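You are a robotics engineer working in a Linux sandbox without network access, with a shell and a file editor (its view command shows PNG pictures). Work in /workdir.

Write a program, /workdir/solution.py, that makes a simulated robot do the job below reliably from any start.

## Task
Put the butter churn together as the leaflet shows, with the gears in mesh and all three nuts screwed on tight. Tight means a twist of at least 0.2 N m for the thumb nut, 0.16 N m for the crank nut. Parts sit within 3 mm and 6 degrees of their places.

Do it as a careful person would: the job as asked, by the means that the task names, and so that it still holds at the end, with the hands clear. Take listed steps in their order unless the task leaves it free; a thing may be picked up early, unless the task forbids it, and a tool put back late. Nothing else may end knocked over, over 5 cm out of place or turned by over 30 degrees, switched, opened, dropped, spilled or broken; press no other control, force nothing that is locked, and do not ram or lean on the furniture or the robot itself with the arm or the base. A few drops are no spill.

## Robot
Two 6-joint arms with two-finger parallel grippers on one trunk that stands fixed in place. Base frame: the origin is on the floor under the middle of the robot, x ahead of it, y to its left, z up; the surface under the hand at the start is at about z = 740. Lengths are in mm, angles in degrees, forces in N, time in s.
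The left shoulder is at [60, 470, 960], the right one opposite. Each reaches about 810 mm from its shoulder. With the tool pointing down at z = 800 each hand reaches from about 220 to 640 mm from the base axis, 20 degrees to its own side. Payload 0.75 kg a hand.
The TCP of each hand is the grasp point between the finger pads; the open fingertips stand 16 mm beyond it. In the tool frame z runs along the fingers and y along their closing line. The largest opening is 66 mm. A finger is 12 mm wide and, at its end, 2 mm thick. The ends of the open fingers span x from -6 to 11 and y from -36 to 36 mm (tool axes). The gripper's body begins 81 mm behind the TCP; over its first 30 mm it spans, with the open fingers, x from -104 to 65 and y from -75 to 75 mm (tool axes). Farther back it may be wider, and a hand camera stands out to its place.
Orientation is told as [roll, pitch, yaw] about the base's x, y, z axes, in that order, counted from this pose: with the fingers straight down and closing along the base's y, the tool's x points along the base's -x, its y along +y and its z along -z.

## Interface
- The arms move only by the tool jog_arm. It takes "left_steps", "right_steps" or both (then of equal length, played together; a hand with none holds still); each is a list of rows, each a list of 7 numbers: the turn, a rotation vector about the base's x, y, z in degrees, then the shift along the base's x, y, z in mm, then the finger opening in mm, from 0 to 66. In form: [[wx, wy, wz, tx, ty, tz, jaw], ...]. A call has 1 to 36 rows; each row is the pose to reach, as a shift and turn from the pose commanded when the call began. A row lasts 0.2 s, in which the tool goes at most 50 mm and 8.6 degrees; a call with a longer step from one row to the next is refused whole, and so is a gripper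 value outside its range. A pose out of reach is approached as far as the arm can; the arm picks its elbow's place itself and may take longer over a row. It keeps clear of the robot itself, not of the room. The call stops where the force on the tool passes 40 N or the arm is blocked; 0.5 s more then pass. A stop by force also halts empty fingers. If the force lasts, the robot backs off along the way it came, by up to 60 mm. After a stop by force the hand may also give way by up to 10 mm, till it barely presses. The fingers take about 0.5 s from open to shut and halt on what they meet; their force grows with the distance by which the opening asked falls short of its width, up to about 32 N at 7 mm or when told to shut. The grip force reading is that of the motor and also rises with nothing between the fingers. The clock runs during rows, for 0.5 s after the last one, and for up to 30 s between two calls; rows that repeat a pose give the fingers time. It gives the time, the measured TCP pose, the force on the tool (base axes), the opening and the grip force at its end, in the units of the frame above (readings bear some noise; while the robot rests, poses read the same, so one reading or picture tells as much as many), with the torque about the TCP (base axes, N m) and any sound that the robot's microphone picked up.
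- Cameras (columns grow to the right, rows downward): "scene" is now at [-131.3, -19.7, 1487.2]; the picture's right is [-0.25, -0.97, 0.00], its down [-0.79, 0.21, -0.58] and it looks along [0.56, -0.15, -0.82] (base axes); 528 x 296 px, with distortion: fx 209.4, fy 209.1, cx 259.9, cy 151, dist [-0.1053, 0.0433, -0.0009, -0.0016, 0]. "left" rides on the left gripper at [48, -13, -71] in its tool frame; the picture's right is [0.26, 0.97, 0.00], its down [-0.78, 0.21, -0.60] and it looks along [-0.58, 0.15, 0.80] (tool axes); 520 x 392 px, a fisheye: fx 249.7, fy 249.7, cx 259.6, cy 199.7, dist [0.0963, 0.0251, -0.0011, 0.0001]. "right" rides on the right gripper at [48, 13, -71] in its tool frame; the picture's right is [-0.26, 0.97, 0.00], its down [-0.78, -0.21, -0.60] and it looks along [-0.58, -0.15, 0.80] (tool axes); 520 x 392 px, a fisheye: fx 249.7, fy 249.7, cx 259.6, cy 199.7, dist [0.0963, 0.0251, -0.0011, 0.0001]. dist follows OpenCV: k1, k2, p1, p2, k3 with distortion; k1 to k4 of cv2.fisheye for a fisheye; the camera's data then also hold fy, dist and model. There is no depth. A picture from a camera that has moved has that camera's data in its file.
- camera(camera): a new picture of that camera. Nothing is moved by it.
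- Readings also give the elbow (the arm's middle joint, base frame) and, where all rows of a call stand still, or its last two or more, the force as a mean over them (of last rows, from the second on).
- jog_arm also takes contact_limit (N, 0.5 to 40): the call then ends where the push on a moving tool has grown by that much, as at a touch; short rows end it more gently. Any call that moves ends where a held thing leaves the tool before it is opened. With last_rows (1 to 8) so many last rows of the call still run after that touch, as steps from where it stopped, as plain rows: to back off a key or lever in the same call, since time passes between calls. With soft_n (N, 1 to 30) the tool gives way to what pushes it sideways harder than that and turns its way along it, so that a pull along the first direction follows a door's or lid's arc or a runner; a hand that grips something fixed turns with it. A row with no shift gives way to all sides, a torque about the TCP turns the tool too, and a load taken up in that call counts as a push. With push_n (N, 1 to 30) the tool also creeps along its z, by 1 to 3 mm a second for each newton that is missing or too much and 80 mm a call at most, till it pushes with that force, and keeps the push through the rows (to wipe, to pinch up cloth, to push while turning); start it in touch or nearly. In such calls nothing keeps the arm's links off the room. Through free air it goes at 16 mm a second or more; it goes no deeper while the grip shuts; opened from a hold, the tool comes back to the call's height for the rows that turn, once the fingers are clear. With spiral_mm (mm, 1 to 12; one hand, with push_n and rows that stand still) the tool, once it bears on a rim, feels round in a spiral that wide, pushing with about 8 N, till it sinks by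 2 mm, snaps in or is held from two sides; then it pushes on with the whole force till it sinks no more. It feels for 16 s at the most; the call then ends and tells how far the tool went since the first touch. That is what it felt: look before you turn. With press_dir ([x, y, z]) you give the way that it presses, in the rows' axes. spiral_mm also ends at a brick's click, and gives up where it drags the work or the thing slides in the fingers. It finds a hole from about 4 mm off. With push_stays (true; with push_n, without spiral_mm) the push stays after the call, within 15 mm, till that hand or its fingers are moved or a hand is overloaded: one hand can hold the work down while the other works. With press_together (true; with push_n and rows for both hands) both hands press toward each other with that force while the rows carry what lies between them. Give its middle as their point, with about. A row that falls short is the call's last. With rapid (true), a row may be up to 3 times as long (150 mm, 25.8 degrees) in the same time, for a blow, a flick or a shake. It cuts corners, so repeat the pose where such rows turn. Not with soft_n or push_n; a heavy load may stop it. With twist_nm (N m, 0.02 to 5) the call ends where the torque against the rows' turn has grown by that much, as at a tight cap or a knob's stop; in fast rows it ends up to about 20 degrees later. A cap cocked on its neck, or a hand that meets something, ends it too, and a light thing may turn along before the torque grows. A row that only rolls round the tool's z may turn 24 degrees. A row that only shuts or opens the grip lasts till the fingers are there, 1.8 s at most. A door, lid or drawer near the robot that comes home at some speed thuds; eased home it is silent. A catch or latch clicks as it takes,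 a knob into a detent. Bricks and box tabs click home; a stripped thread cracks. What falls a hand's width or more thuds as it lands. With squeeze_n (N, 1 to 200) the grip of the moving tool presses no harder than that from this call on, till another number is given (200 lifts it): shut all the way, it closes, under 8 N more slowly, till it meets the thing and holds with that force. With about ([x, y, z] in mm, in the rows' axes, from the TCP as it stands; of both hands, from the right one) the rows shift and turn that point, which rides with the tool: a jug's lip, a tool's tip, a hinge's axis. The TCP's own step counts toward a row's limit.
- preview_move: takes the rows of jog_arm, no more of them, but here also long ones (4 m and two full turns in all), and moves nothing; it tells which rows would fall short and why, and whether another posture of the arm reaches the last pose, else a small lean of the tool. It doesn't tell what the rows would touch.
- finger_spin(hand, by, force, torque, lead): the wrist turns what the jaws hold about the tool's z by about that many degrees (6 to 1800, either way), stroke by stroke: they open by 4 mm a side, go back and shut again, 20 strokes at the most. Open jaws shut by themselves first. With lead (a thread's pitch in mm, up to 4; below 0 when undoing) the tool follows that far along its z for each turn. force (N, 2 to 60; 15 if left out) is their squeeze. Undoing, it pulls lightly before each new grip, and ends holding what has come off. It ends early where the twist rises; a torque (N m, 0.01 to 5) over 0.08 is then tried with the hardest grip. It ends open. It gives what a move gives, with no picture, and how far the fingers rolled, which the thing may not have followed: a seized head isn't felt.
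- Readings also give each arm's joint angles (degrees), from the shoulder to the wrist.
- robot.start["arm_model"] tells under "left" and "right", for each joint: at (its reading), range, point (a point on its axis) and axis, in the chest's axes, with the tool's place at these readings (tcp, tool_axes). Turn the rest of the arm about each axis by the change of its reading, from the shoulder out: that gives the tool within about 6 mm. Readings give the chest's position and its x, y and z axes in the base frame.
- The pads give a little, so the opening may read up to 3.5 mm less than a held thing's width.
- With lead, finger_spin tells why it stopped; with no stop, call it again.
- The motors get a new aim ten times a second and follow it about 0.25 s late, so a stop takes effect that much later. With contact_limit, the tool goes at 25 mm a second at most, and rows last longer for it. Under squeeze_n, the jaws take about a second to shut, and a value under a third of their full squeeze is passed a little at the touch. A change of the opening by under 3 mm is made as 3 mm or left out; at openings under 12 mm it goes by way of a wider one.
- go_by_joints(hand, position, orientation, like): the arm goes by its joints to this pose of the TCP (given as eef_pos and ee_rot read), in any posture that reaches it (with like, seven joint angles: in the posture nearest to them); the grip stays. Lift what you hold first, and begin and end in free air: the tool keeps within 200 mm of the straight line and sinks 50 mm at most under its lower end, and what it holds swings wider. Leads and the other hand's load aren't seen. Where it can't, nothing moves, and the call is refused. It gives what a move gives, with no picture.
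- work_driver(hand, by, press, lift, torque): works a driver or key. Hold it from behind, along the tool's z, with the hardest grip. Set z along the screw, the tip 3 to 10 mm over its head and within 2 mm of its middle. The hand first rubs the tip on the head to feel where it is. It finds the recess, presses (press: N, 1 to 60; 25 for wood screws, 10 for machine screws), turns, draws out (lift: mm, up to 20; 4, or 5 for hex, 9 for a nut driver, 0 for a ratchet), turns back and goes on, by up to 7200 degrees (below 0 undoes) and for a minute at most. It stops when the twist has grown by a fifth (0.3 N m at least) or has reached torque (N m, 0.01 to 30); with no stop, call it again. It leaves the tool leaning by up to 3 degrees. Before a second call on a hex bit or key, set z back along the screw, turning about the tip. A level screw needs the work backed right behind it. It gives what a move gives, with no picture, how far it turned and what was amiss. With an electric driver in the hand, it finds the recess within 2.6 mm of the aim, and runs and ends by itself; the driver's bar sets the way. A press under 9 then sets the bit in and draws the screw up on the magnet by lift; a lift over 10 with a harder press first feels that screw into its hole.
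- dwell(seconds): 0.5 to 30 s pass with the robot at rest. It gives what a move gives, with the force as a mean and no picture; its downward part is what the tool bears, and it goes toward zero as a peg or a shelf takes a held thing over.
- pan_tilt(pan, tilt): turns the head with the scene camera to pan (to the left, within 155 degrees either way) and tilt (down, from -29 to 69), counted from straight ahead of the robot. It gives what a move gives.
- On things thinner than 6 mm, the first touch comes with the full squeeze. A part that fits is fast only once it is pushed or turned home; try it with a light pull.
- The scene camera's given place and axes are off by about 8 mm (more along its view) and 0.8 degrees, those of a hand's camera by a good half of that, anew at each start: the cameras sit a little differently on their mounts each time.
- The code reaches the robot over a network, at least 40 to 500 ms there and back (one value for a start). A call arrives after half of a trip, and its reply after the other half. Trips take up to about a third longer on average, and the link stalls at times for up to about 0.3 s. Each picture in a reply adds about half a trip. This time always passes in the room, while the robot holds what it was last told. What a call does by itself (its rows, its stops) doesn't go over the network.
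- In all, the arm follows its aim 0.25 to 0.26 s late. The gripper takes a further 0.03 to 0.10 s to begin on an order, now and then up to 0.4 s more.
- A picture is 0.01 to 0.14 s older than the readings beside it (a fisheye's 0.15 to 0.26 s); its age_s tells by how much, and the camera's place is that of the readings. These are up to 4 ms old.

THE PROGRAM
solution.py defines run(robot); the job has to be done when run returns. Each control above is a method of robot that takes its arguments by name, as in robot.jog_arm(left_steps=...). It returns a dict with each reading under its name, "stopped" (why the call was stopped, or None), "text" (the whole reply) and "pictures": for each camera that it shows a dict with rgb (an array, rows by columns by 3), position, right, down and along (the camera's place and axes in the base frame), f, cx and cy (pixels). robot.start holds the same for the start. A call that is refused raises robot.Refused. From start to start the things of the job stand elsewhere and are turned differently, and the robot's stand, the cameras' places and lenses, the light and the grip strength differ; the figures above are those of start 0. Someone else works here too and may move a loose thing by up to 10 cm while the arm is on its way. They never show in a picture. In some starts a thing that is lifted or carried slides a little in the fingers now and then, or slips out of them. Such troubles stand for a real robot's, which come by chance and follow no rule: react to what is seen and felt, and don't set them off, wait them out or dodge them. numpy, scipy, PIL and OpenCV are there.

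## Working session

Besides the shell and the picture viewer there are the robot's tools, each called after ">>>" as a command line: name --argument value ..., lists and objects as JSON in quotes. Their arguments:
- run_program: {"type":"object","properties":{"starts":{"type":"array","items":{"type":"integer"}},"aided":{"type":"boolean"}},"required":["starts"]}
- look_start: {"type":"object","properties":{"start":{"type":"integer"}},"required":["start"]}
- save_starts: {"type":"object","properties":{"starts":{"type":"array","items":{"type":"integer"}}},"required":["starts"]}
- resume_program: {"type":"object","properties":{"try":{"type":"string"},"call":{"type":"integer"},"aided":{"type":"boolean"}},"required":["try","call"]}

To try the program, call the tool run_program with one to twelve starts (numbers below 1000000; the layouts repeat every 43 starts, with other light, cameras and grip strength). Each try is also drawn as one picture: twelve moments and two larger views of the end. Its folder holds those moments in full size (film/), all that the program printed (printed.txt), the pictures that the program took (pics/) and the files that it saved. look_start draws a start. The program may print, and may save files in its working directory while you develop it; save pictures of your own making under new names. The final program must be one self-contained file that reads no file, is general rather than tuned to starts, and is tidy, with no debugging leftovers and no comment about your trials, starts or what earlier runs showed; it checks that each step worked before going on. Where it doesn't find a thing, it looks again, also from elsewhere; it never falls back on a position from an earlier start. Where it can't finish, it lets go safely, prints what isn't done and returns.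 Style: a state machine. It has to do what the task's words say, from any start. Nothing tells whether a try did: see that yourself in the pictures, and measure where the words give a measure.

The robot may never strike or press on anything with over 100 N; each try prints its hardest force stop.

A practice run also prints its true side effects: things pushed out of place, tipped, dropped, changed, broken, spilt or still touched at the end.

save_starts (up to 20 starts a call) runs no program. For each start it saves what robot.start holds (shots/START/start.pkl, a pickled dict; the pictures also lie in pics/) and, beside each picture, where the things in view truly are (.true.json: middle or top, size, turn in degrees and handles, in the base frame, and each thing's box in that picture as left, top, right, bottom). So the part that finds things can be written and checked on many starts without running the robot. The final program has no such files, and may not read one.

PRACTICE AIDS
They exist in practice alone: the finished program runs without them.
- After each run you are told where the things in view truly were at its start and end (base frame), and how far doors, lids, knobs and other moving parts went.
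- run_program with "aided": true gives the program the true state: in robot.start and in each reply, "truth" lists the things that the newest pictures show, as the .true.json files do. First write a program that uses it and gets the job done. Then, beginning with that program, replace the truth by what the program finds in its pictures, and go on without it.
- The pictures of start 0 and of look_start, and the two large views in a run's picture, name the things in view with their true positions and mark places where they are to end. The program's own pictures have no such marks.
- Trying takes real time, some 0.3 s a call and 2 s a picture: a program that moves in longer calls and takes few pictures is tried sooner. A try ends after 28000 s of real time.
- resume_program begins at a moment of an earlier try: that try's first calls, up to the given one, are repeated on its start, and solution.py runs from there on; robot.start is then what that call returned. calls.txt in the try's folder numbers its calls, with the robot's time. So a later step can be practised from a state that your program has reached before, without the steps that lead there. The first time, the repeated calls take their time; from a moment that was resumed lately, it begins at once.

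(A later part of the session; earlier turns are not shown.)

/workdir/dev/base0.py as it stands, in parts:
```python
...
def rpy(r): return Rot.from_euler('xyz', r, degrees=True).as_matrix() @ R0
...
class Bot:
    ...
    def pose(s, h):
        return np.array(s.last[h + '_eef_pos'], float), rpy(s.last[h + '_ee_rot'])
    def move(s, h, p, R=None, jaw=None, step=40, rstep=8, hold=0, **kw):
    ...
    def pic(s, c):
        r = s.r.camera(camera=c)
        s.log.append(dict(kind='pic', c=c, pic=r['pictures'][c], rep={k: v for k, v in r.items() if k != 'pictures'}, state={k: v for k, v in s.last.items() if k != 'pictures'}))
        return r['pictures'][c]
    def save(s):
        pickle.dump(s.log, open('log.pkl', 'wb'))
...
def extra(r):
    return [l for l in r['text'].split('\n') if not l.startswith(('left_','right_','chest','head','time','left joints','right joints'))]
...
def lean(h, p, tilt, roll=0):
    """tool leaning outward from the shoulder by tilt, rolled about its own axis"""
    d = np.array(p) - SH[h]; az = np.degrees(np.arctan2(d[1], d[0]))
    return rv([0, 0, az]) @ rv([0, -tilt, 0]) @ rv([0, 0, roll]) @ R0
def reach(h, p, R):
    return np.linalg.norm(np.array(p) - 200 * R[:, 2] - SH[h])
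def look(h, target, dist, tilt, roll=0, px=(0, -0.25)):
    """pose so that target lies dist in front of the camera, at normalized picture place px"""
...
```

View /workdir/pics/m.png

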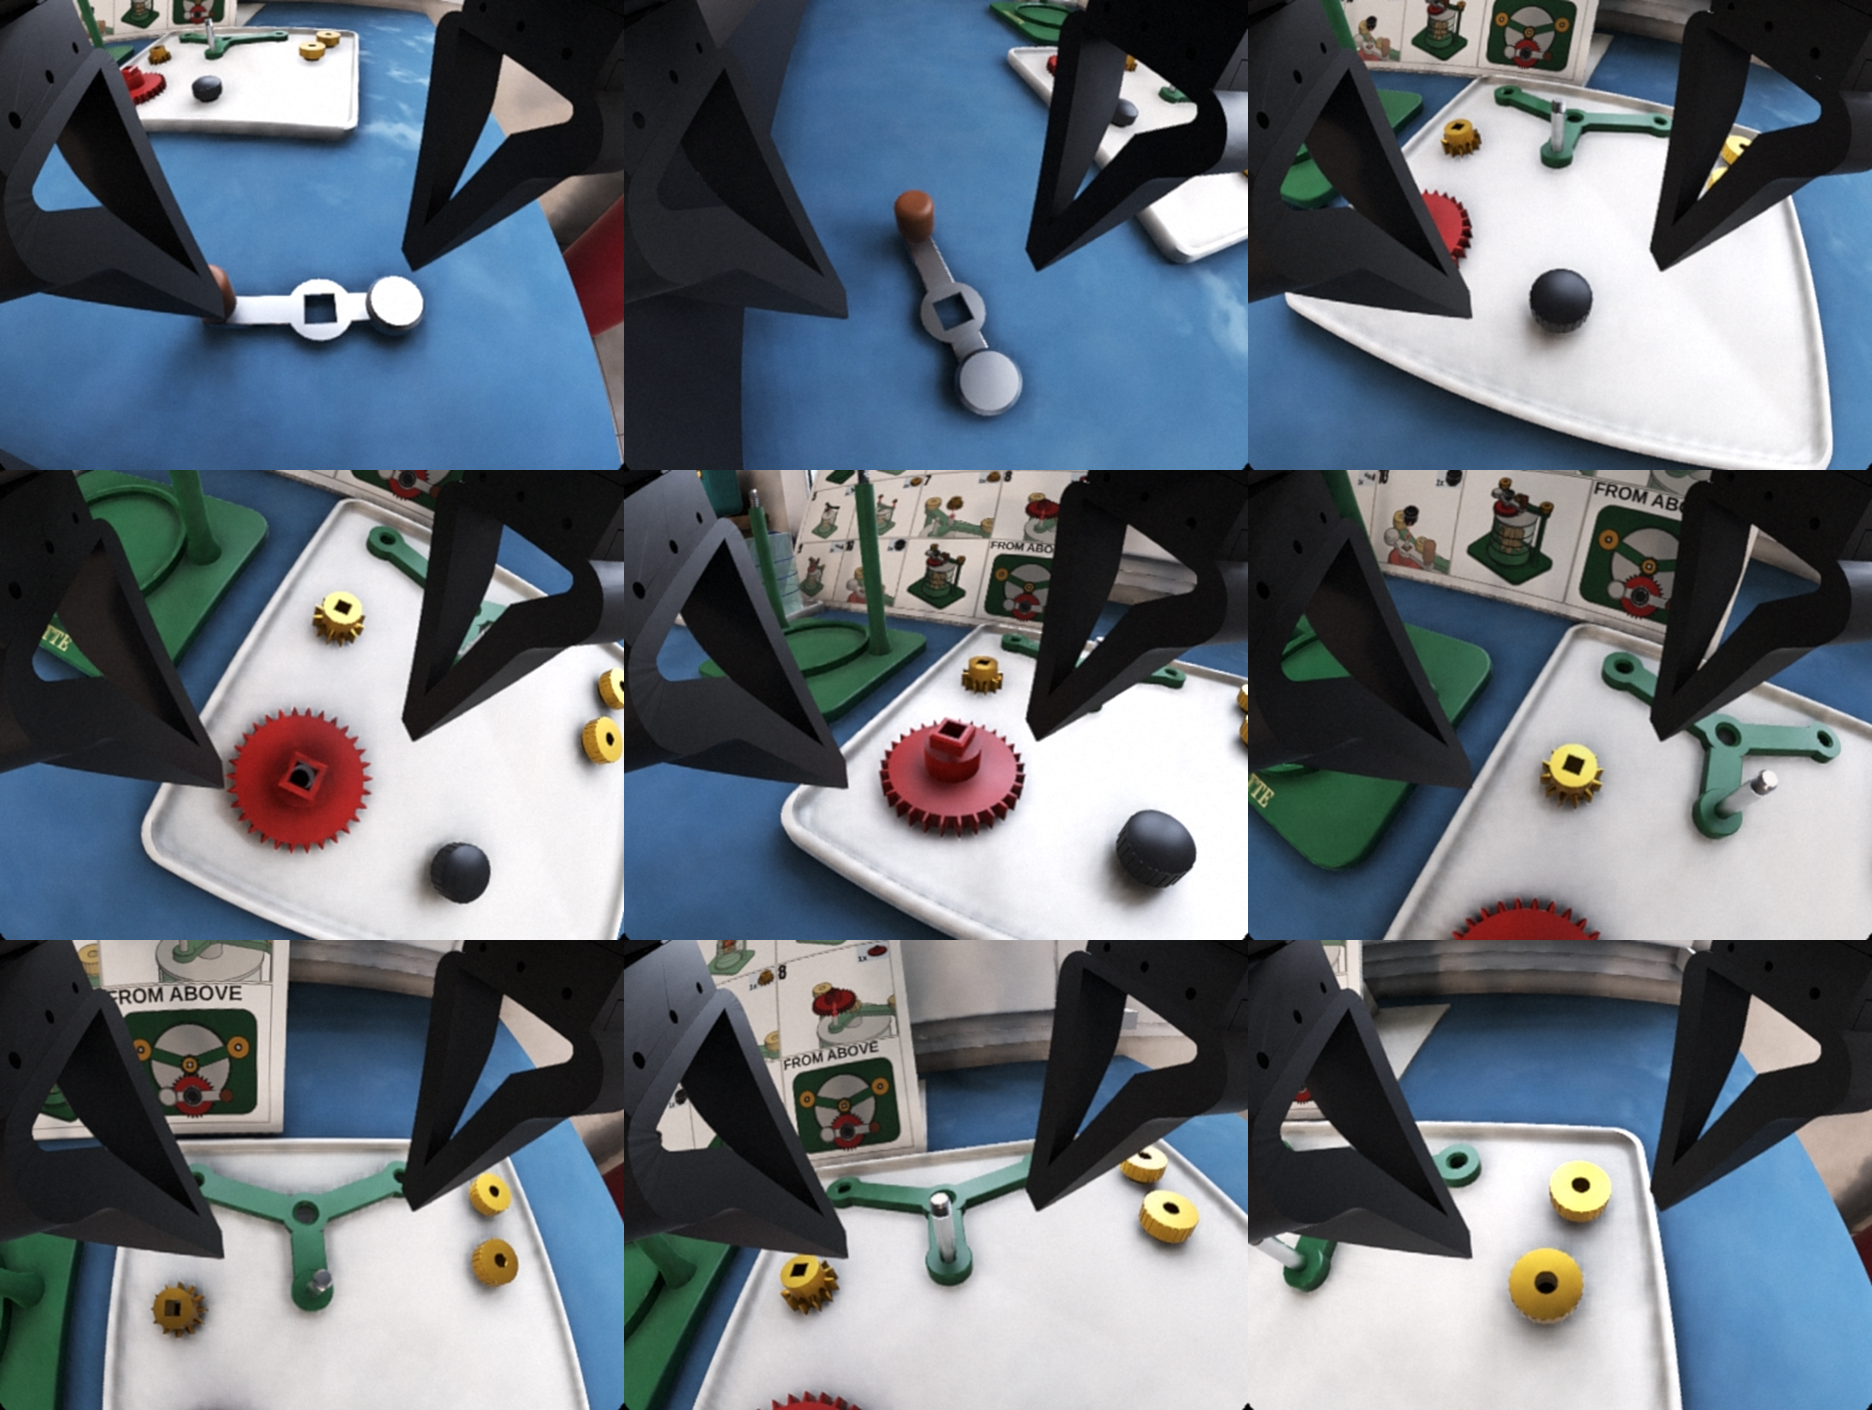

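View /workdir/pics/m2.png

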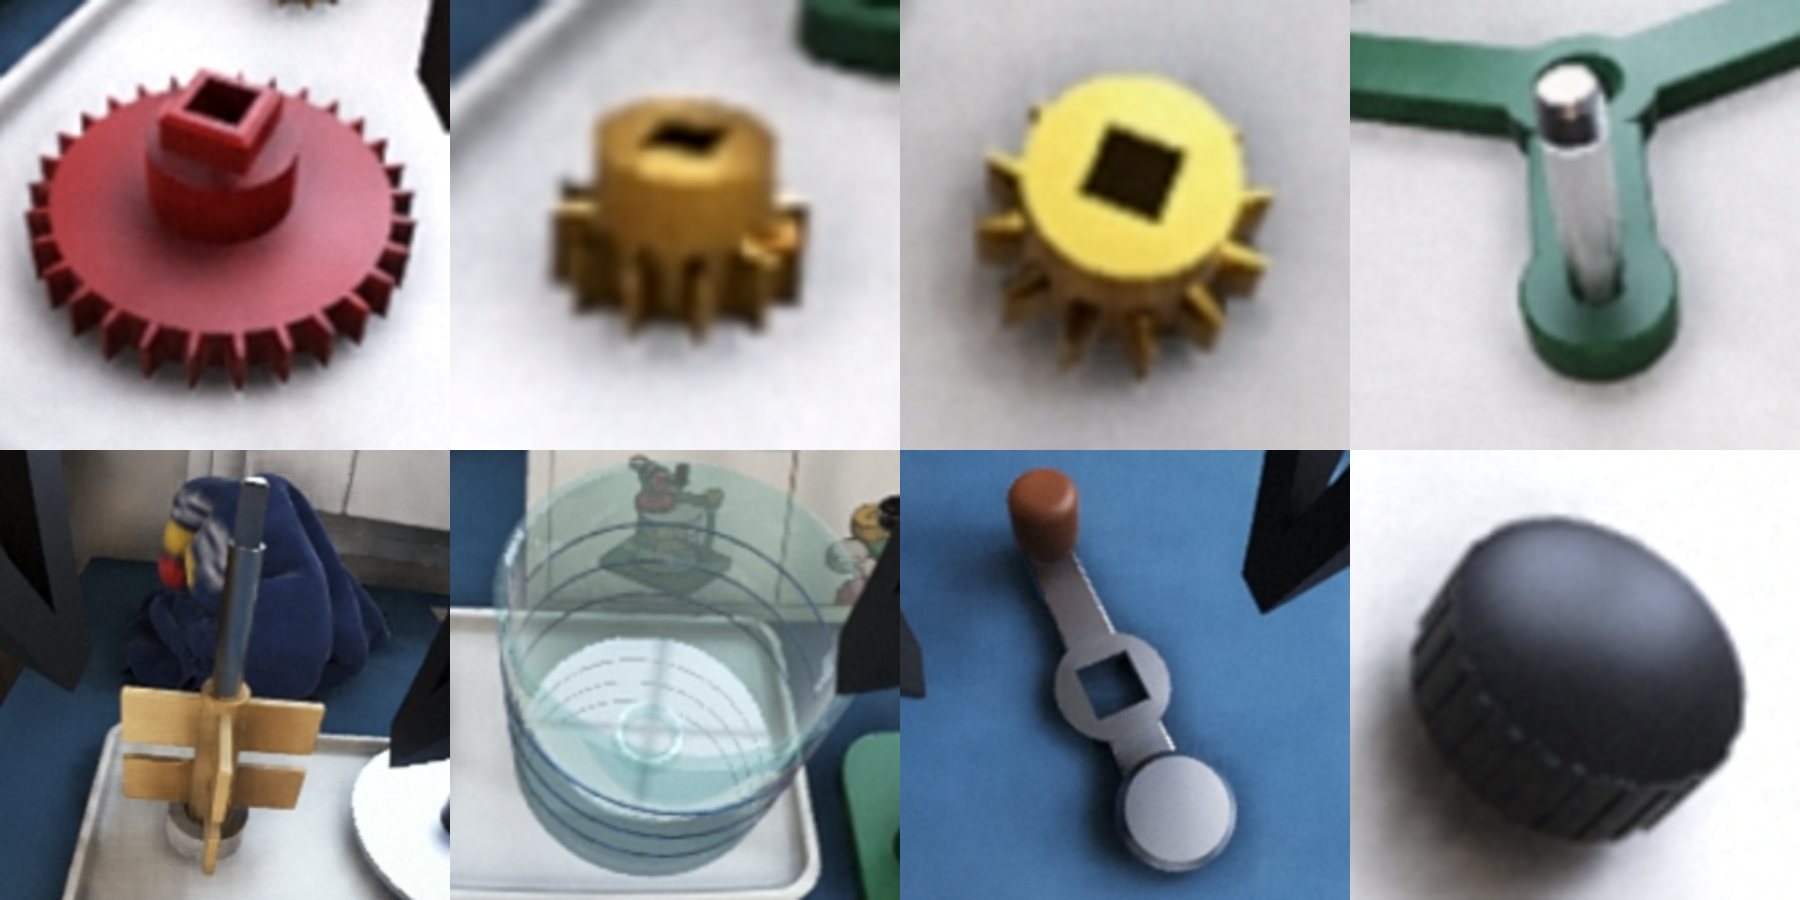

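```bash
cd /workdir; python3 - <<'E'
import json
from PIL import Image, ImageDraw
crops=[]
for s in range(20):
    for t in json.load(open(f'shots/{s}/pics/000_left.true.json'))['things']:
        if t['name']=='churn paddle':
            print(s,t['centre'],t['size'],t['tilt'],t['foot_top_z'],t.get('box'))
            if 'box' not in t: continue
            b=t['box']; cx,cy=(b[0]+b[2])//2,(b[1]+b[3])//2
            im=Image.open(f'shots/{s}/pics/000_left.png').crop((cx-55,cy-55,cx+55,cy+55)).rotate(180).resize((300,300),Image.BICUBIC)
            ImageDraw.Draw(im).text((3,3),str(s),fill='yellow'); crops.append(im)
W=Image.new('RGB',(300*5,300*((len(crops)+4)//5)))
for k,i in enumerate(crops): W.paste(i,(300*(k%5),300*(k//5)))
W.save('pics/m3.png')
E
```

```text
0 [589.0, 348.0, 817.0] [68.0, 68.0, 141.0] 0 [746.0, 887.0] [372, 256, 415, 327]
1 [542.0, 495.0, 817.0] [68.0, 68.0, 141.0] 0 [746.0, 887.0] None
2 [589.0, 448.0, 817.0] [68.0, 68.0, 141.0] 0 [746.0, 887.0] None
3 [544.0, 533.0, 817.0] [68.0, 68.0, 141.0] 0 [746.0, 887.0] [389, 240, 423, 283]
4 [615.0, 443.0, 817.0] [68.0, 68.0, 141.0] 0 [746.0, 887.0] [372, 263, 423, 346]
5 [558.0, 442.0, 817.0] [68.0, 68.0, 141.0] 0 [746.0, 887.0] [7, 215, 75, 263]
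6 [566.0, 383.0, 817.0] [68.0, 68.0, 141.0] 0 [746.0, 887.0] [383, 261, 427, 341]
7 [589.0, 448.0, 817.0] [68.0, 68.0, 141.0] 0 [746.0, 887.0] [36, 121, 75, 147]
8 [543.0, 430.0, 817.0] [68.0, 68.0, 141.0] 0 [746.0, 887.0] None
9 [553.0, 484.0, 817.0] [68.0, 68.0, 141.0] 0 [746.0, 887.0] [390, 250, 444, 307]
10 [566.0, 449.0, 817.0] [68.0, 68.0, 141.0] 0 [746.0, 887.0] None
11 [577.0, 369.0, 817.0] [68.0, 68.0, 141.0] 0 [746.0, 887.0] [61, 154, 99, 168]
12 [556.0, 384.0, 817.0] [68.0, 68.0, 141.0] 0 [746.0, 887.0] [390, 265, 456, 337]
13 [564.0, 460.0, 817.0] [68.0, 68.0, 141.0] 0 [746.0, 887.0] [12, 108, 57, 151]
14 [589.0, 448.0, 817.0] [68.0, 68.0, 141.0] 0 [746.0, 887.0] None
15 [568.0, 394.0, 817.0] [68.0, 68.0, 141.0] 0 [746.0, 887.0] [390, 247, 404, 271]
16 [566.0, 420.0, 817.0] [68.0, 68.0, 141.0] 0 [746.0, 887.0] [385, 260, 437, 339]
17 [531.0, 488.0, 817.0] [68.0, 68.0, 141.0] 0 [746.0, 887.0] None
18 [624.0, 483.0, 817.0] [68.0, 68.0, 141.0] 0 [746.0, 887.0] None
19 [593.0, 472.0, 817.0] [68.0, 68.0, 141.0] 0 [746.0, 887.0] [375, 248, 427, 321]
```

View /workdir/pics/m3.png

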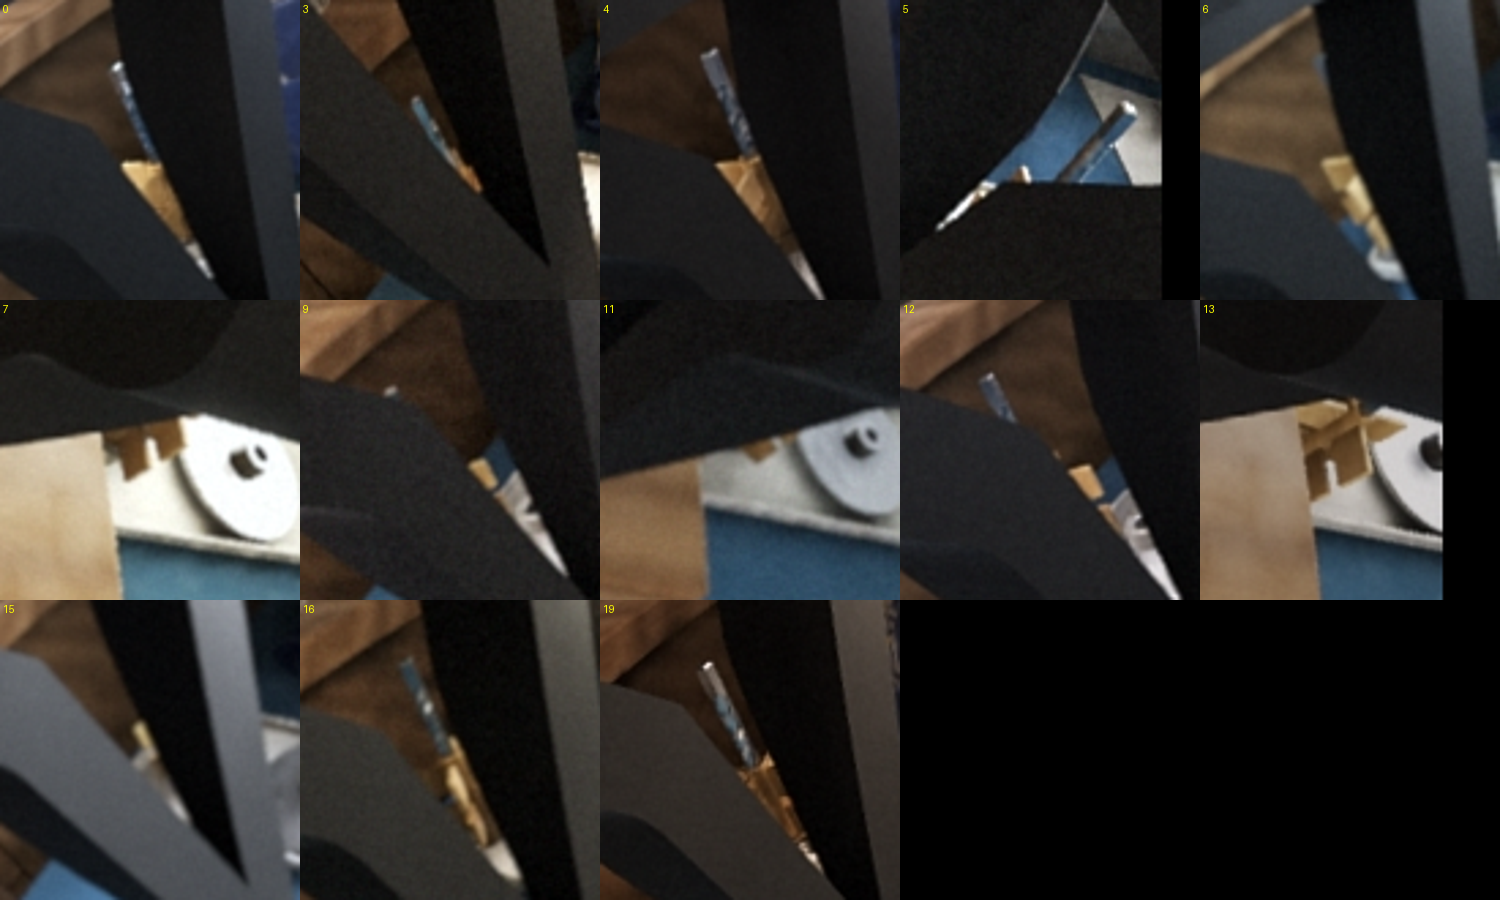

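```bash
cd /workdir; cat > dev/p1_geo.py <<'E'
import numpy as np
import cv2
from scipy.spatial.transform import Rotation

UP = np.array([0.0, 0.0, 1.0])


# ---------------------------------------------------------------- poses

def turn(vector):
    """Rotation matrix of a rotation vector in degrees."""
    return Rotation.from_rotvec(np.asarray(vector, float), degrees=True).as_matrix()


def turn_of(matrix):
    return Rotation.from_matrix(matrix).as_rotvec(degrees=True)


def pose(place=(0, 0, 0), axes=None):
    T = np.eye(4)
    T[:3, 3] = place
    if axes is not None:
        T[:3, :3] = axes
    return T


def upright(x, y, z, yaw=0.0):
    return pose((x, y, z), turn((0, 0, yaw)))


def nudge(step):
    """Small pose from three shifts and three turns."""
    return pose(step[:3], turn(step[3:]))


def step_of(T):
    return np.r_[T[:3, 3], turn_of(T[:3, :3])]


def inv(T):
    return pose(-T[:3, :3].T @ T[:3, 3], T[:3, :3].T)


def apply(T, points):
    return np.asarray(points, float) @ T[:3, :3].T + T[:3, 3]


def shifted(T, shift):
    return pose(T[:3, 3] + np.asarray(shift, float), T[:3, :3])


def unit(v):
    return v / np.linalg.norm(v, axis=-1, keepdims=True)


def norm(v):
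    return float(np.linalg.norm(v))


def wrap(angle, period=360.0):
    return (angle + period / 2) % period - period / 2


def yaw_of(T):
    return float(np.degrees(np.arctan2(T[1, 0] - T[0, 1], T[0, 0] + T[1, 1])))


def tilt_of(T):
    return float(np.degrees(np.arccos(np.clip(T[2, 2], -1, 1))))


def bearing(v):
    return float(np.degrees(np.arctan2(v[1], v[0])))


# ---------------------------------------------------------------- shapes

class Solid:
    """Convex body between a lower and an upper outline, perhaps with a hole."""

    def __init__(self, low, high, circle=None, hole=None, tag='', smooth=False):
        self.low, self.high, self.circle = np.asarray(low, float), np.asarray(high, float), circle
        self.hole, self.tag, self.smooth = hole, tag, smooth or circle is not None
        along = np.roll(self.low, -1, 0) - self.low
        sides = unit(np.cross(along, self.high - self.low))
        self.normals = np.vstack([sides, UP, -UP])
        self.offsets = np.r_[(sides * self.low).sum(1), self.high[0, 2], -self.low[0, 2]]

    def holds(self, points):
        if self.circle is None:
            inside = (points @ self.normals.T < self.offsets).all(1)
        else:
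            x, y, r0, r1 = self.circle
            part = (points[:, 2] - self.low[0, 2]) / (self.high[0, 2] - self.low[0, 2])
            inside = (part > 0) & (part < 1) & (np.hypot(points[:, 0] - x, points[:, 1] - y) < r0 + (r1 - r0) * part)
        return inside if self.hole is None else inside & ~self.hole.holds(points)

    def span(self, points, rays, margin):
        """The stretch of each ray that lies in the body, shrunk by the margin."""
        rate = rays @ self.normals.T
        rate[np.abs(rate) < 1e-9] = 1e-9
        t = (self.offsets - margin - points @ self.normals.T) / rate
        return np.maximum(np.where(rate < 0, t, -1e9).max(1), 0), np.where(rate > 0, t, 1e9).min(1)

    def hides(self, points, rays, lengths, margin):
        a, b = self.span(points, rays, margin)
        b = np.minimum(b, lengths)
        depth = b - a
        if self.hole is not None:
            c, d = self.hole.span(points, rays, -margin - 0.1)
            depth = depth - np.maximum(np.minimum(b, d) - np.maximum(a, c), 0)
        return depth > 0.01

    def rim(self, upper, spacing):
        """Points along one outline, with their directions."""
        ring = self.high if upper else self.low
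        if self.circle is not None:
            x, y, r = self.circle[0], self.circle[1], self.circle[3 if upper else 2]
            a = np.linspace(0, 2 * np.pi, max(16, int(2 * np.pi * r / spacing + 0.37)), endpoint=False)
            return (np.c_[x + r * np.cos(a), y + r * np.sin(a), np.full(len(a), ring[0, 2])],
                    np.c_[-np.sin(a), np.cos(a), 0 * a])
        parts = [segment(p, q, spacing) for p, q in zip(ring, np.roll(ring, -1, 0))]
        return np.vstack([p for p, _ in parts]), np.vstack([d for _, d in parts])

    def flanks(self, eye, spacing):
        """Points on the upright edges, or on the contour of a round body."""
        if self.circle is not None:
            x, y, r0, r1 = self.circle
            z0, z1 = self.low[0, 2], self.high[0, 2]
            d = np.hypot(eye[0] - x, eye[1] - y)
            c = (r0 + (r1 - r0) * (eye[2] - z0) / (z1 - z0)) / max(d, 1e-6)
            pairs = []
            for sign in (1, -1) if abs(c) < 1 else ():
                a = np.arctan2(eye[1] - y, eye[0] - x) + sign * np.arccos(c)
                pairs.append([np.array([x + r * np.cos(a), y + r * np.sin(a), z]) for r, z in ((r0, z0), (r1, z1))])
        else:
            facing = self.normals[:-2] @ eye > self.offsets[:-2]
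            keep = facing != np.roll(facing, 1) if self.smooth else facing | np.roll(facing, 1)
            pairs = list(zip(self.low[keep], self.high[keep]))
        parts = [segment(p, q, spacing) for p, q in pairs]
        empty = [np.zeros((0, 3))]
        return np.vstack([p for p, _ in parts] + empty), np.vstack([d for _, d in parts] + empty)


def segment(p, q, spacing):
    count = max(1, int(norm(q - p) / spacing + 0.37))
    t = (np.arange(count)[:, None] + 0.5) / count
    return p + t * (q - p), np.tile(unit(q - p), (count, 1))


def cylinder(r, z0, z1, at=(0, 0), top=None, **more):
    top = r if top is None else top
    a = np.linspace(0, 2 * np.pi, 24 if r < 20 else 64, endpoint=False)
    low, high = (np.c_[at[0] + k * np.cos(a), at[1] + k * np.sin(a), np.full(len(a), z)] for k, z in ((r, z0), (top, z1)))
    return Solid(low, high, circle=(at[0], at[1], r, top), **more)


def prism(outline, z0, z1, top=None, **more):
    top = outline if top is None else top
    return Solid(np.c_[outline, np.full(len(outline), z0)], np.c_[top, np.full(len(outline), z1)], **more)


def square(side):
    return side / 2 * np.array([[1.0, 1], [-1, 1], [-1, -1], [1, -1]])


def bar(p, q, width):
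    p, q = np.asarray(p, float), np.asarray(q, float)
    side = unit(np.array([p[1] - q[1], q[0] - p[0]])) * width / 2
    return np.array([p - side, q - side, q + side, p + side])


def rounded(length, width, radius):
    a = np.linspace(0, np.pi / 2, 7)
    return np.vstack([(square(2)[k] * (length / 2 - radius, width / 2 - radius))
                      + radius * np.c_[np.cos(a + k * np.pi / 2), np.sin(a + k * np.pi / 2)] for k in range(4)])


def tooth(angle, root, tip, root_width, tip_width):
    outline = np.array([[root, -root_width / 2], [tip, -tip_width / 2], [tip, tip_width / 2], [root, root_width / 2]])
    return outline @ turn((0, 0, angle))[:2, :2].T


class Shape:
    """A part: a union of solids, and the edges that a picture shows of it."""

    def __init__(self, solids, spacing=1.5, clear=False):
        self.solids, self.spacing, self.clear = solids, spacing, clear
        points, directions, tags = [], [], []
        for solid in solids:
            for body, name in ((solid, solid.tag), (solid.hole, solid.tag + ' hole')):
                for upper in (True, False) if body is not None else ():
                    p, d = body.rim(upper, spacing * (2 if np.ptp(body.low[:, 0]) > 80 else 1))
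                    out = np.cross(d, UP)
                    filled = sum(self.holds(p + 0.12 * a * out + 0.12 * b * UP).astype(int) for a in (1, -1) for b in (1, -1))
                    crease = filled % 2 == 1
                    points.append(p[crease])
                    directions.append(d[crease])
                    tags += [name + (' top' if upper else ' foot')] * int(crease.sum())
        self.points, self.directions, self.tags = np.vstack(points), np.vstack(directions), np.array(tags)

    def holds(self, points):
        return np.any([solid.holds(points) for solid in self.solids], 0)

    def hides(self, points, eye, margin=0.15):
        hidden = np.zeros(len(points), bool)
        if not self.clear:
            lengths = np.linalg.norm(eye - points, axis=1)
            rays = (eye - points) / lengths[:, None]
            for solid in self.solids:
                hidden |= solid.hides(points, rays, lengths, margin)
        return hidden

    def edges(self, eye):
        flanks = [solid.flanks(eye, self.spacing) for solid in self.solids]
        tags = [solid.tag + ' side' for solid, (p, _) in zip(self.solids, flanks) for _ in p]
        return (np.vstack([self.points] + [p for p, _ in flanks]), np.vstack([self.directions] + [d for _, d in flanks]),
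                np.r_[self.tags, np.array(tags, str)])


# ---------------------------------------------------------------- pictures

class Picture:
    """One camera picture with its lens."""

    def __init__(self, data):
        self.rgb = np.ascontiguousarray(data['rgb'])
        self.image = cv2.GaussianBlur(np.sqrt(self.rgb.astype(np.float32) * 255 + 400), (0, 0), 0.6)
        self.focal = np.array([data['f'], data.get('fy', data['f'])], float)
        self.centre = np.array([data['cx'], data['cy']], float)
        self.dist = np.asarray(data['dist'], float)
        self.fisheye = data['model'] == 'fisheye'
        axes = np.array([data['right'], data['down'], data['along']], float).T
        self.told = pose(data['position'], Rotation.from_matrix(axes).as_matrix())
        self.size = np.array(self.rgb.shape[1::-1])
        self.free = np.ones(self.rgb.shape[:2], np.uint8)

    def project(self, points):
        """Pixels of points given in the camera's axes."""
        x, y, z = np.moveaxis(np.asarray(points, float), -1, 0)
        k = self.dist
        if self.fisheye:
            r = np.hypot(x, y) + 1e-12
            t = np.minimum(np.arctan2(r, z), 1.6)
            t2 = t * t
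            scale = t * (1 + t2 * (k[0] + t2 * (k[1] + t2 * (k[2] + t2 * k[3])))) / r
            flat = np.stack([x * scale, y * scale], -1)
        else:
            x, y = x / np.maximum(z, 1e-3), y / np.maximum(z, 1e-3)
            r2 = x * x + y * y
            scale = 1 + r2 * (k[0] + r2 * (k[1] + r2 * k[4]))
            flat = np.stack([x * scale + 2 * k[2] * x * y + k[3] * (r2 + 2 * x * x),
                             y * scale + k[2] * (r2 + 2 * y * y) + 2 * k[3] * x * y], -1)
        return flat * self.focal + self.centre

    def rays(self, pixels):
        flat = ((np.asarray(pixels, float) - self.centre) / self.focal).reshape(-1, 1, 2)
        undo = cv2.fisheye.undistortPoints if self.fisheye else cv2.undistortPoints
        flat = undo(flat, np.eye(3), self.dist).reshape(-1, 2)
        return unit(np.c_[flat, np.ones(len(flat))])

    def shows(self, pixels, border=3):
        inside = ((pixels > border) & (pixels < self.size - 1 - border)).all(-1)
        spots = np.clip(np.round(pixels).astype(int), 0, self.size - 1)
        return inside & (self.free[spots[..., 1], spots[..., 0]] > 0)

    def sample(self, pixels, image=None):
        grid = pixels.astype(np.float32).reshape(len(pixels), -1, 2)
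        values = cv2.remap(self.image if image is None else image, grid[..., 0], grid[..., 1],
                           cv2.INTER_LINEAR, borderMode=cv2.BORDER_REPLICATE)
        return values.reshape(pixels.shape[:-1] + values.shape[2:])

    def normals(self, points, directions):
        pixels = self.project(points)
        along = self.project(points + 0.05 * directions) - pixels
        along /= np.linalg.norm(along, axis=-1, keepdims=True) + 1e-12
        return pixels, np.stack([-along[..., 1], along[..., 0]], -1)

    def find_edges(self, pixels, normals, reach):
        """Offset and strength of the best edge across each point, near ones preferred."""
        offsets = np.arange(-reach - 1.0, reach + 1.01, 0.5)
        along = np.c_[normals[:, 1], -normals[:, 0]]
        line = pixels[:, None] + offsets[None, :, None] * normals[:, None]
        profile = sum(self.sample(line + k * along[:, None]) for k in (-0.8, 0, 0.8)) / 3
        slope = np.linalg.norm(profile[:, 2:] - profile[:, :-2], axis=-1)
        left, mid, right = slope[:, :-2], slope[:, 1:-1], slope[:, 2:]
        offsets = offsets[2:-2]
        peak = (mid >= left) & (mid > right) & (mid > 2.5)
        merit = peak * np.sqrt(mid) * np.exp(-0.5 * (offsets / (0.6 * reach)) ** 2)
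        best = merit.argmax(1)
        rows = np.arange(len(best))
        a, b, c = left[rows, best], mid[rows, best], right[rows, best]
        found = offsets[best] + 0.25 * (a - c) / np.minimum(a - 2 * b + c, -1e-6)
        seen = peak[rows, best]
        return np.where(seen, found, 0.0), np.where(seen, b, 0.0)
E
cat > dev/shapes_dev.py <<'E'
from p1_geo import *
P = dict(
 fr_l=140, fr_w=176, fr_r=18, fr_h=8, ring_x=0, ring_ro=52, ring_ri=48, ring_h=14, post_x=22, post_y=66, post_r=6.5, post_h=131, stud_r=4, stud_h=148.5, stud_ch=1.0,
 br_h=8, br_er=10, br_eh=4.5, br_cr=11, br_ch=6.2, br_w=14, br_w2=14, br_pr=11, br_px=44, pin_r=4.5, pin_h=36, pin_r2=4, pin_h2=44,br_ex=22,br_ey=66,
 lg_root=28, lg_tip=32, lg_h=8, lg_hr=11, lg_hh=21, lg_sq=13, lg_sh=27.5, lg_hole=9,lg_ph=0,lg_tw=2.8,
 sg_r=10, sg_h=17, sg_tip=14, sg_th=8, sg_hole=8,sg_tw=2.6,
 tn_r=13.3, tn_h=13, tn_hole=4,
 cn_r=12.8, cn_h=13,
 ck_r=15, ck_h=6, ck_hole=14, ck_w=14, ck_kx=45, ck_kr=8.5, ck_kh=31, ck_wx=36, ck_wr=15, ck_wh=14, ck_wt=13,
 lid_r=51, lid_h=8, lid_z=5, lid_hr=10, lid_hh=27, lid_hole=5.6,
 jar_r0=46, jar_r1=50, jar_h=100, jar_za=35, jar_zb=55, jar_zc=75,jar_ra=47.5,jar_rb=48.2,jar_rc=49,
 pd_r=5, pd_h=123, pd_sq=7, pd_top=141, pd_b=34, pd_t=3.5, pd_z0=22, pd_z1=45, pd_z2=53, pd_z3=76, pd_wr=8, pd_wz=80,pd_wz0=18,
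)
def frame(p):
    s=[prism(rounded(p['fr_l'],p['fr_w'],p['fr_r']),0,p['fr_h'],smooth=True,tag='plate'),
       cylinder(p['ring_ro'],p['fr_h'],p['ring_h'],(p['ring_x'],0),hole=cylinder(p['ring_ri'],p['fr_h'],p['ring_h'],(p['ring_x'],0)),tag='ring')]
    for k in (1,-1):
        at=(p['ring_x']+p['post_x'],k*p['post_y'])
        s+=[cylinder(p['post_r'],p['fr_h'],p['post_h'],at,tag='post'),cylinder(p['stud_r'],p['post_h'],p['stud_h'],at,tag='stud')]
    return Shape(s,2.0)
def bridge(p):
    h=p['br_h']; pin=(-p['br_px'],0)
    s=[cylinder(p['br_cr'],0,h,hole=cylinder(p['br_ch'],0,h),tag='hub'),cylinder(p['br_pr'],0,h,pin,tag='boss'),prism(bar((-7,0),pin,p['br_w2']),0,h,tag='arm'),
       cylinder(p['pin_r'],h,p['pin_h'],pin,tag='pin'),cylinder(p['pin_r2'],p['pin_h'],p['pin_h2'],pin,tag='thread')]
    for k in (1,-1):
        at=np.array((p['br_ex'],k*p['br_ey'])); u=unit(at)
        s+=[cylinder(p['br_er'],0,h,at,hole=cylinder(p['br_eh'],0,h,at),tag='eye'),prism(bar(7*u,at-5.5*u,p['br_w']),0,h,tag='arm')]
    return Shape(s)
def large(p):
    hole=lambda a,b: prism(square(p['lg_hole']),a,b)
    s=[cylinder(p['lg_root'],0,p['lg_h'],tag='disc'),cylinder(p['lg_hr'],p['lg_h'],p['lg_hh'],tag='hub'),prism(square(p['lg_sq']),p['lg_hh'],p['lg_sh'],hole=hole(p['lg_hh'],p['lg_sh']),tag='square')]
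    s+=[prism(tooth(p['lg_ph']+k*360/NL,p['lg_root']-.2,p['lg_tip'],p['lg_tw'],.6),0,p['lg_h'],tag='tooth') for k in range(NL)]
    return Shape(s)
NL=32; NS=12
def small(p):
    s=[cylinder(p['sg_r'],0,p['sg_h'],hole=prism(square(p['sg_hole']),0,p['sg_h']),tag='hub')]
    s+=[prism(tooth(k*360/NS,p['sg_r']-.3,p['sg_tip'],p['sg_tw'],.6),0,p['sg_th'],tag='tooth') for k in range(NS)]
    return Shape(s,1.0)
def thumb(p): return Shape([cylinder(p['tn_r'],0,p['tn_h'],hole=cylinder(p['tn_hole'],0,p['tn_h']),tag='nut')],1.0)
def cnut(p): return Shape([cylinder(p['cn_r'],0,p['cn_h'],tag='nut')],1.0)
def crank(p):
    h=p['ck_h']
    return Shape([cylinder(p['ck_r'],0,h,hole=prism(square(p['ck_hole']),0,h),tag='eye'),prism(bar((9,0),(p['ck_kx'],0),p['ck_w']),0,h,tag='arm'),prism(bar((-9,0),(-p['ck_wx'],0),p['ck_w']),0,h,tag='arm'),
      cylinder(p['ck_kr'],h,p['ck_kh'],(p['ck_kx'],0),tag='knob'),cylinder(p['ck_wr'],0,p['ck_wh']-2,(-p['ck_wx'],0),tag='weight'),cylinder(p['ck_wr'],p['ck_wh']-2,p['ck_wh'],(-p['ck_wx'],0),top=p['ck_wt'],tag='cap')])
def lid(p):
    return Shape([cylinder(p['lid_r'],p['lid_z'],p['lid_h'],tag='disc'),cylinder(p['lid_hr'],p['lid_h'],p['lid_hh'],hole=cylinder(p['lid_hole'],p['lid_h'],p['lid_hh']),tag='hub')])
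def jar(p):
    return Shape([cylinder(p['jar_r0'],0,p['jar_h'],top=p['jar_r1'],tag='wall')],clear=True)
def paddle(p):
    s=[cylinder(p['pd_r'],0,p['pd_h'],tag='shaft'),prism(square(p['pd_sq']),p['pd_h'],p['pd_top'],tag='square'),cylinder(p['pd_wr'],p['pd_wz0'],p['pd_wz'],tag='wood')]
    for a,b in ((p['pd_z0'],p['pd_z1']),(p['pd_z2'],p['pd_z3'])):
        s+=[prism(bar((-p['pd_b'],0),(p['pd_b'],0),p['pd_t']),a,b,tag='blade'),prism(bar((0,-p['pd_b']),(0,p['pd_b']),p['pd_t']),a,b,tag='blade')]
    return Shape(s)
E
cat > dev/e3.py <<'E'
def run(robot):
    b = Bot(robot)
    T = {t['name']: t for t in robot.start['truth']}
    b.log.append(dict(kind='start', start=robot.start))
    b.move('left', [350, 400, 1080], rpy([0, 0, 0]))
    b.move('left', [330, 350, 1000], rpy([0, 0, 0]))
    def view(h, tgt, dist, tilt, roll, px=(0,-0.3), zmin=800):
        p, R = look(h, tgt, dist, tilt, roll, px)
        if reach(h, p, R) > 598 or p[2] < zmin: print('skip', tgt, reach(h, p, R), p); return
        r = b.move(h, p, R, hold=2)
        if extra(r): print(extra(r)); b.cmd[h] = b.pose(h)
        b.pic(h)
    h = 'right'
    b.move(h, [380, -330, 950], lean(h, [380, -330, 900], 0))
    for j in (66, 50, 35, 20, 10, 0, 66):
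        b.move(h, b.cmd[h][0], jaw=j, hold=4); b.pic(h)
    ck = np.array(T['crank']['centre'])
    for tilt, roll in ((0, 0), (-25, 0), (20, 40), (10, -50), (0, 90)):
        view(h, ck, 150, tilt, roll)
    lg, sg, br, cn = (np.array(T[n]['centre']) for n in ('large gear', 'small gear', 'churn bridge', 'crank nut'))
    for tgt, dist in ((cn, 135), (lg, 135), (sg, 140), (br - [10,0,10], 185), (np.array(T['thumb nut']['centre']), 135), ((lg + br) / 2, 230)):
        for tilt, roll in ((0, -30), (-20, -10), (30, -20), (5, -70)):
            view(h, tgt, dist, tilt, roll)
    b.move(h, [420, -200, 950], lean(h, [420, -200, 950], 0))
    fr = np.array(T['churn frame']['centre'])
    for z, dist, tilt, roll in ((0, 230, 25, -20), (0, 260, 20, -40), (0, 220, 30, 0), (-20, 260, 10, -30), (10, 200, 30, -35), (20, 230, 40, -20)):
        view(h, fr + [0, 0, z], dist, tilt, roll, px=(0, -0.2), zmin=890)
    b.move(h, [330, -330, 950], lean(h, [330, -330, 950], 0))
    h = 'left'
    for j in (66, 50, 35, 20, 10, 0, 66):
        b.move(h, b.cmd[h][0], jaw=j, hold=4); b.pic(h)
    pd, ld, jr = (np.array(T[n]['centre']) for n in ('churn paddle', 'churn lid', 'churn jar'))
    for tilt, roll, dist in ((0, 0, 200), (20, 0, 190), (35, 0, 190), (25, 30, 190), (25, -20, 200)):
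        view(h, pd, dist, tilt, roll, px=(0, -0.15))
    b.move(h, [450, 300, 950], lean(h, [450, 330, 950], 0))
    for tilt, roll, dist in ((0, 0, 180), (20, 10, 170), (35, 10, 170), (-15, 20, 200)):
        view(h, ld, dist, tilt, roll)
    b.move(h, [480, 200, 950], lean(h, [450, 330, 950], 0))
    for tilt, roll, dist in ((10, 20, 210), (20, 10, 200), (35, 20, 200), (25, 40, 220)):
        view(h, jr, dist, tilt, roll, zmin=860)
    b.save()
E
cat dev/base0.py dev/e3.py > solution.py
```

```text
(no output)
```

>>> run_program --starts '[0,6]' --aided true

```text
start 0: the program ran to its end; ended at 162 s after 123 calls; force stops 0; side effects: none; picture: runs/005_start0/film.png
truly, at the start (base frame, mm): churn frame middle [523.0, -60.0, 814.0], turned -90.0 degrees; churn jar middle [591.0, 101.0, 796.0], turned -90.0 degrees; churn paddle middle [589.0, 348.0, 817.0], turned -90.0 degrees; churn lid middle [589.0, 234.0, 759.0], turned -90.0 degrees; churn bridge middle [578.0, -280.0, 768.0], turned -90.0 degrees; small gear middle [538.0, -212.0, 754.0], turned -90.0 degrees; large gear middle [456.0, -228.0, 760.0], turned -90.0 degrees; crank middle [263.0, -429.0, 757.0], turned 99.0 degrees; thumb nut middle [593.0, -408.0, 753.0], turned -90.0 degrees; thumb nut middle [547.0, -394.0, 753.0], turned 178.0 degrees; crank nut middle [445.0, -313.0, 755.0], turned 26.0 degrees; enamel tray middle [518.0, -310.0, 747.0], turned -90.0 degrees; enamel tray middle [589.0, 220.0, 750.0], turned -90.0 degrees; butter churn leaflet middle [748.0, -60.0, 873.0], turned -90.0 degrees
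truly, at the end (base frame, mm): churn frame middle [523.0, -60.0, 814.0], turned -90.0 degrees; churn jar middle [591.0, 101.0, 796.0], turned -90.0 degrees; churn paddle middle [589.0, 348.0, 817.0], turned -90.0 degrees; churn lid middle [589.0, 234.0, 759.0], turned -90.0 degrees; churn bridge middle [578.0, -280.0, 768.0], turned -90.0 degrees; small gear middle [538.0, -212.0, 754.0], turned -90.0 degrees; large gear middle [456.0, -228.0, 760.0], turned -90.0 degrees; crank middle [263.0, -429.0, 757.0], turned 99.0 degrees; thumb nut middle [593.0, -408.0, 753.0], turned -90.0 degrees; thumb nut middle [547.0, -394.0, 753.0], turned 178.0 degrees; crank nut middle [445.0, -313.0, 755.0], turned 26.0 degrees; enamel tray middle [589.0, 220.0, 750.0], turned -90.0 degrees; enamel tray middle [518.0, -310.0, 747.0], turned -90.0 degrees; butter churn leaflet middle [748.0, -60.0, 873.0], turned -90.0 degrees; blue t-shirt middle [769.0, 316.0, 773.0], its own corners (two of the hem, then the upper outer ends) [[704.0, 314.0, 741.0], [758.0, 310.0, 741.0], [805.0, 218.0, 741.0], [716.0, 389.0, 741.0]], the middle of its top edge [836.0, 304.0, 742.0], 18% lying open
truly, parts that move: radio tuning knob turns from 0 (shut) to 270 (open) degrees: 0 at the start, 0 to 0 on the way, 0 at the end
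["right hand out of reach, approached as far as the arm can: row 2 (row 2: the arm would meet the robot's body; short by 2.0 mm and 8.0 degrees)"]
skip [ 538. -212.  754.] 634.6669161439761 [ 558.07936244 -203.04401564  810.30968543]
skip [ 568. -280.  758.] 639.8457377018749 [ 587.96470928 -267.31076786  858.80289945]
skip [ 517. -254.  764.] 613.7437169730908 [ 533.96444955 -233.26028774  909.29611347]
skip [589. 234. 759.] 654.9136684982598 [598.34195101 218.94289323 875.87807322]

start 6: the program ran to its end; ended at 190 s after 123 calls; force stops 0; side effects: none; picture: runs/005_start6/film.png
truly, at the start (base frame, mm): churn frame middle [540.0, -66.0, 814.0], turned -87.0 degrees; churn jar middle [591.0, 101.0, 796.0], turned -90.0 degrees; churn paddle middle [566.0, 383.0, 817.0], turned -163.0 degrees; churn lid middle [589.0, 234.0, 759.0], turned -90.0 degrees; churn bridge middle [578.0, -280.0, 768.0], turned -90.0 degrees; small gear middle [538.0, -212.0, 754.0], turned -90.0 degrees; large gear middle [456.0, -228.0, 760.0], turned -90.0 degrees; crank middle [433.0, -358.0, 763.0], turned -90.0 degrees; thumb nut middle [615.0, -390.0, 753.0], turned -65.0 degrees; thumb nut middle [509.0, -421.0, 753.0], turned -143.0 degrees; crank nut middle [498.0, -330.0, 755.0], turned -90.0 degrees; enamel tray middle [518.0, -310.0, 747.0], turned -90.0 degrees; enamel tray middle [589.0, 220.0, 750.0], turned -90.0 degrees; butter churn leaflet middle [748.0, -60.0, 873.0], turned -90.0 degrees
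truly, at the end (base frame, mm): churn frame middle [540.0, -66.0, 814.0], turned -87.0 degrees; churn jar middle [591.0, 101.0, 796.0], turned -90.0 degrees; churn paddle middle [566.0, 383.0, 817.0], turned -163.0 degrees; churn lid middle [589.0, 234.0, 759.0], turned -90.0 degrees; churn bridge middle [578.0, -280.0, 768.0], turned -90.0 degrees; small gear middle [538.0, -212.0, 754.0], turned -90.0 degrees; large gear middle [456.0, -228.0, 760.0], turned -90.0 degrees; crank middle [433.0, -358.0, 763.0], turned -90.0 degrees; thumb nut middle [615.0, -390.0, 753.0], turned -65.0 degrees; crank nut middle [498.0, -330.0, 755.0], turned -90.0 degrees; enamel tray middle [589.0, 220.0, 750.0], turned -90.0 degrees; enamel tray middle [518.0, -310.0, 747.0], turned -90.0 degrees; butter churn leaflet middle [748.0, -60.0, 873.0], turned -90.0 degrees; blue t-shirt middle [769.0, 316.0, 773.0], its own corners (two of the hem, then the upper outer ends) [[704.0, 314.0, 741.0], [758.0, 310.0, 741.0], [805.0, 218.0, 741.0], [716.0, 389.0, 741.0]], the middle of its top edge [836.0, 305.0, 742.0], 18% lying open
truly, parts that move: radio tuning knob turns from 0 (shut) to 270 (open) degrees: 0 at the start, 0 to 0 on the way, 0 at the end
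skip [ 538. -212.  754.] 634.6669161439761 [ 558.07936244 -203.04401564  810.30968543]
skip [ 568. -280.  758.] 639.8457377018749 [ 587.96470928 -267.31076786  858.80289945]
skip [ 517. -254.  764.] 613.7437169730908 [ 533.96444955 -233.26028774  909.29611347]
skip [589. 234. 759.] 654.9136684982598 [598.34195101 218.94289323 875.87807322]
```

```bash
cd /workdir; cat > dev/ba.py <<'E'
import sys,pickle; sys.path.insert(0,'/workdir/dev')
from shapes_dev import *
import shapes_dev
from PIL import Image, ImageDraw
R0=np.diag([-1.,1,-1])
def tool(rep,h): return pose(rep[h+'_eef_pos'],Rotation.from_euler('xyz',rep[h+'_ee_rot'],degrees=True).as_matrix()@R0)
# name -> (builder, bbox-centre in the part's axes, yaw offset)
OBJ={'churn frame':(frame,(0,0),90),'churn bridge':(bridge,(-11.5,0),90),'large gear':(large,(0,0),90),'small gear':(small,(0,0),90),'thumb nut':(thumb,(0,0),0),'crank nut':(cnut,(0,0),0),'crank':(crank,(1.5,0),0),'churn lid':(lid,(0,0),0),'churn jar':(jar,(0,0),0),'churn paddle':(paddle,(0,0),0)}
def objects(truth):
    o=[]
    for t in truth:
        if t['name'] in OBJ:
            f,c,dy=OBJ[t['name']]
            o.append((t['name'],f,upright(t['centre'][0],t['centre'][1],t['foot_top_z'][0],t['yaw']+dy)@pose((-c[0],-c[1],0))))
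    return o
def load(run):
    L=pickle.load(open(f'/workdir/runs/{run}/log.pkl','rb'))
    V=[]
    for e in L:
        if e['kind']=='pic':
            p=Picture(e['pic']); p.hand=e['c']; p.state=e['state']; p.tool=tool(e['state'],e['c']); V.append(p)
    return L[0]['start'],V
def draw(pic,items,sc=2,box=None):
    im=Image.fromarray(pic.rgb).resize((520*sc,392*sc),Image.BICUBIC); d=ImageDraw.Draw(im)
    for uv,col in items:
        for u,v in (uv+.5)*sc-.5: d.rectangle((u-.6,v-.6,u+.6,v+.6),fill=col)
    if box is not None: im=im.crop([int(x*sc) for x in box])
    return im.rotate(180)
def visible(pic,cam,shape,T,others=()):
    eye=apply(inv(T),cam[:3,3]); p,d,tags=shape.edges(eye)
    ok=~shape.hides(p,eye); C=inv(cam)@T
    ok&=pic.shows(pic.project(apply(C,p)))
    for s2,T2 in others:
        if ok.any(): ok[ok]&=~s2.hides(apply(inv(T2)@T,p[ok]),apply(inv(T2),cam[:3,3]))
    return ok,p,d,tags
def grid(ims,cols,out):
    w=max(i.width for i in ims);h=max(i.height for i in ims)
    W=Image.new('RGB',(w*cols,h*((len(ims)+cols-1)//cols)))
    for k,i in enumerate(ims): W.paste(i,(w*(k%cols),h*(k//cols)))
    W.save(out)
E
cat > /tmp/a.py <<'E'
import sys; sys.path.insert(0,'/workdir/dev')
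from ba import *
st,V=load('005_start0'); O=objects(st['truth']); S={f:f(P) for _,f,_ in O}
print(len(V))
ims=[]
for k in (0,3,5,7,16,30,36,47,55):
    p=V[k]; it=[]
    for n,f,T in O:
        ok,pts,d,tags=visible(p,p.told,S[f],T); it.append((p.project(apply(inv(p.told)@T,pts[ok])),'magenta'))
    ims.append(draw(p,it,1))
    print(k,p.hand,np.round(inv(p.tool)@p.told,3)[:3].ravel())
grid(ims,3,'/workdir/pics/m.png')
E
python3 /tmp/a.py
```

```text
58
0 right [ -0.256  -0.776  -0.576  49.287   0.967  -0.206  -0.153  12.187  -0.
  -0.596   0.803 -71.302]
3 right [-2.5600e-01 -7.7600e-01 -5.7600e-01  4.9368e+01  9.6700e-01 -2.0600e-01
 -1.5200e-01  1.2168e+01 -1.0000e-03 -5.9600e-01  8.0300e-01 -7.1303e+01]
5 right [-2.5700e-01 -7.7600e-01 -5.7600e-01  4.9309e+01  9.6600e-01 -2.0700e-01
 -1.5200e-01  1.2088e+01 -1.0000e-03 -5.9600e-01  8.0300e-01 -7.1317e+01]
7 right [-2.5700e-01 -7.7600e-01 -5.7600e-01  4.9202e+01  9.6600e-01 -2.0600e-01
 -1.5400e-01  1.2032e+01  1.0000e-03 -5.9600e-01  8.0300e-01 -7.1284e+01]
16 right [-2.5700e-01 -7.7600e-01 -5.7600e-01  4.8574e+01  9.6600e-01 -2.0600e-01
 -1.5300e-01  1.1831e+01 -1.0000e-03 -5.9600e-01  8.0300e-01 -7.1230e+01]
30 right [-2.5600e-01 -7.7600e-01 -5.7600e-01  4.8908e+01  9.6700e-01 -2.0500e-01
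 -1.5300e-01  1.2053e+01  1.0000e-03 -5.9600e-01  8.0300e-01 -7.1528e+01]
36 right [ -0.257  -0.776  -0.576  49.001   0.966  -0.206  -0.153  12.074  -0.
  -0.596   0.803 -71.419]
47 left [  0.255  -0.776  -0.577  47.654   0.967   0.205   0.152 -12.083  -0.
  -0.597   0.802 -71.493]
55 left [ 2.5500e-01 -7.7600e-01 -5.7600e-01  4.7868e+01  9.6700e-01  2.0600e-01
  1.5100e-01 -1.1765e+01  1.0000e-03 -5.9600e-01  8.0300e-01 -7.1669e+01]
```

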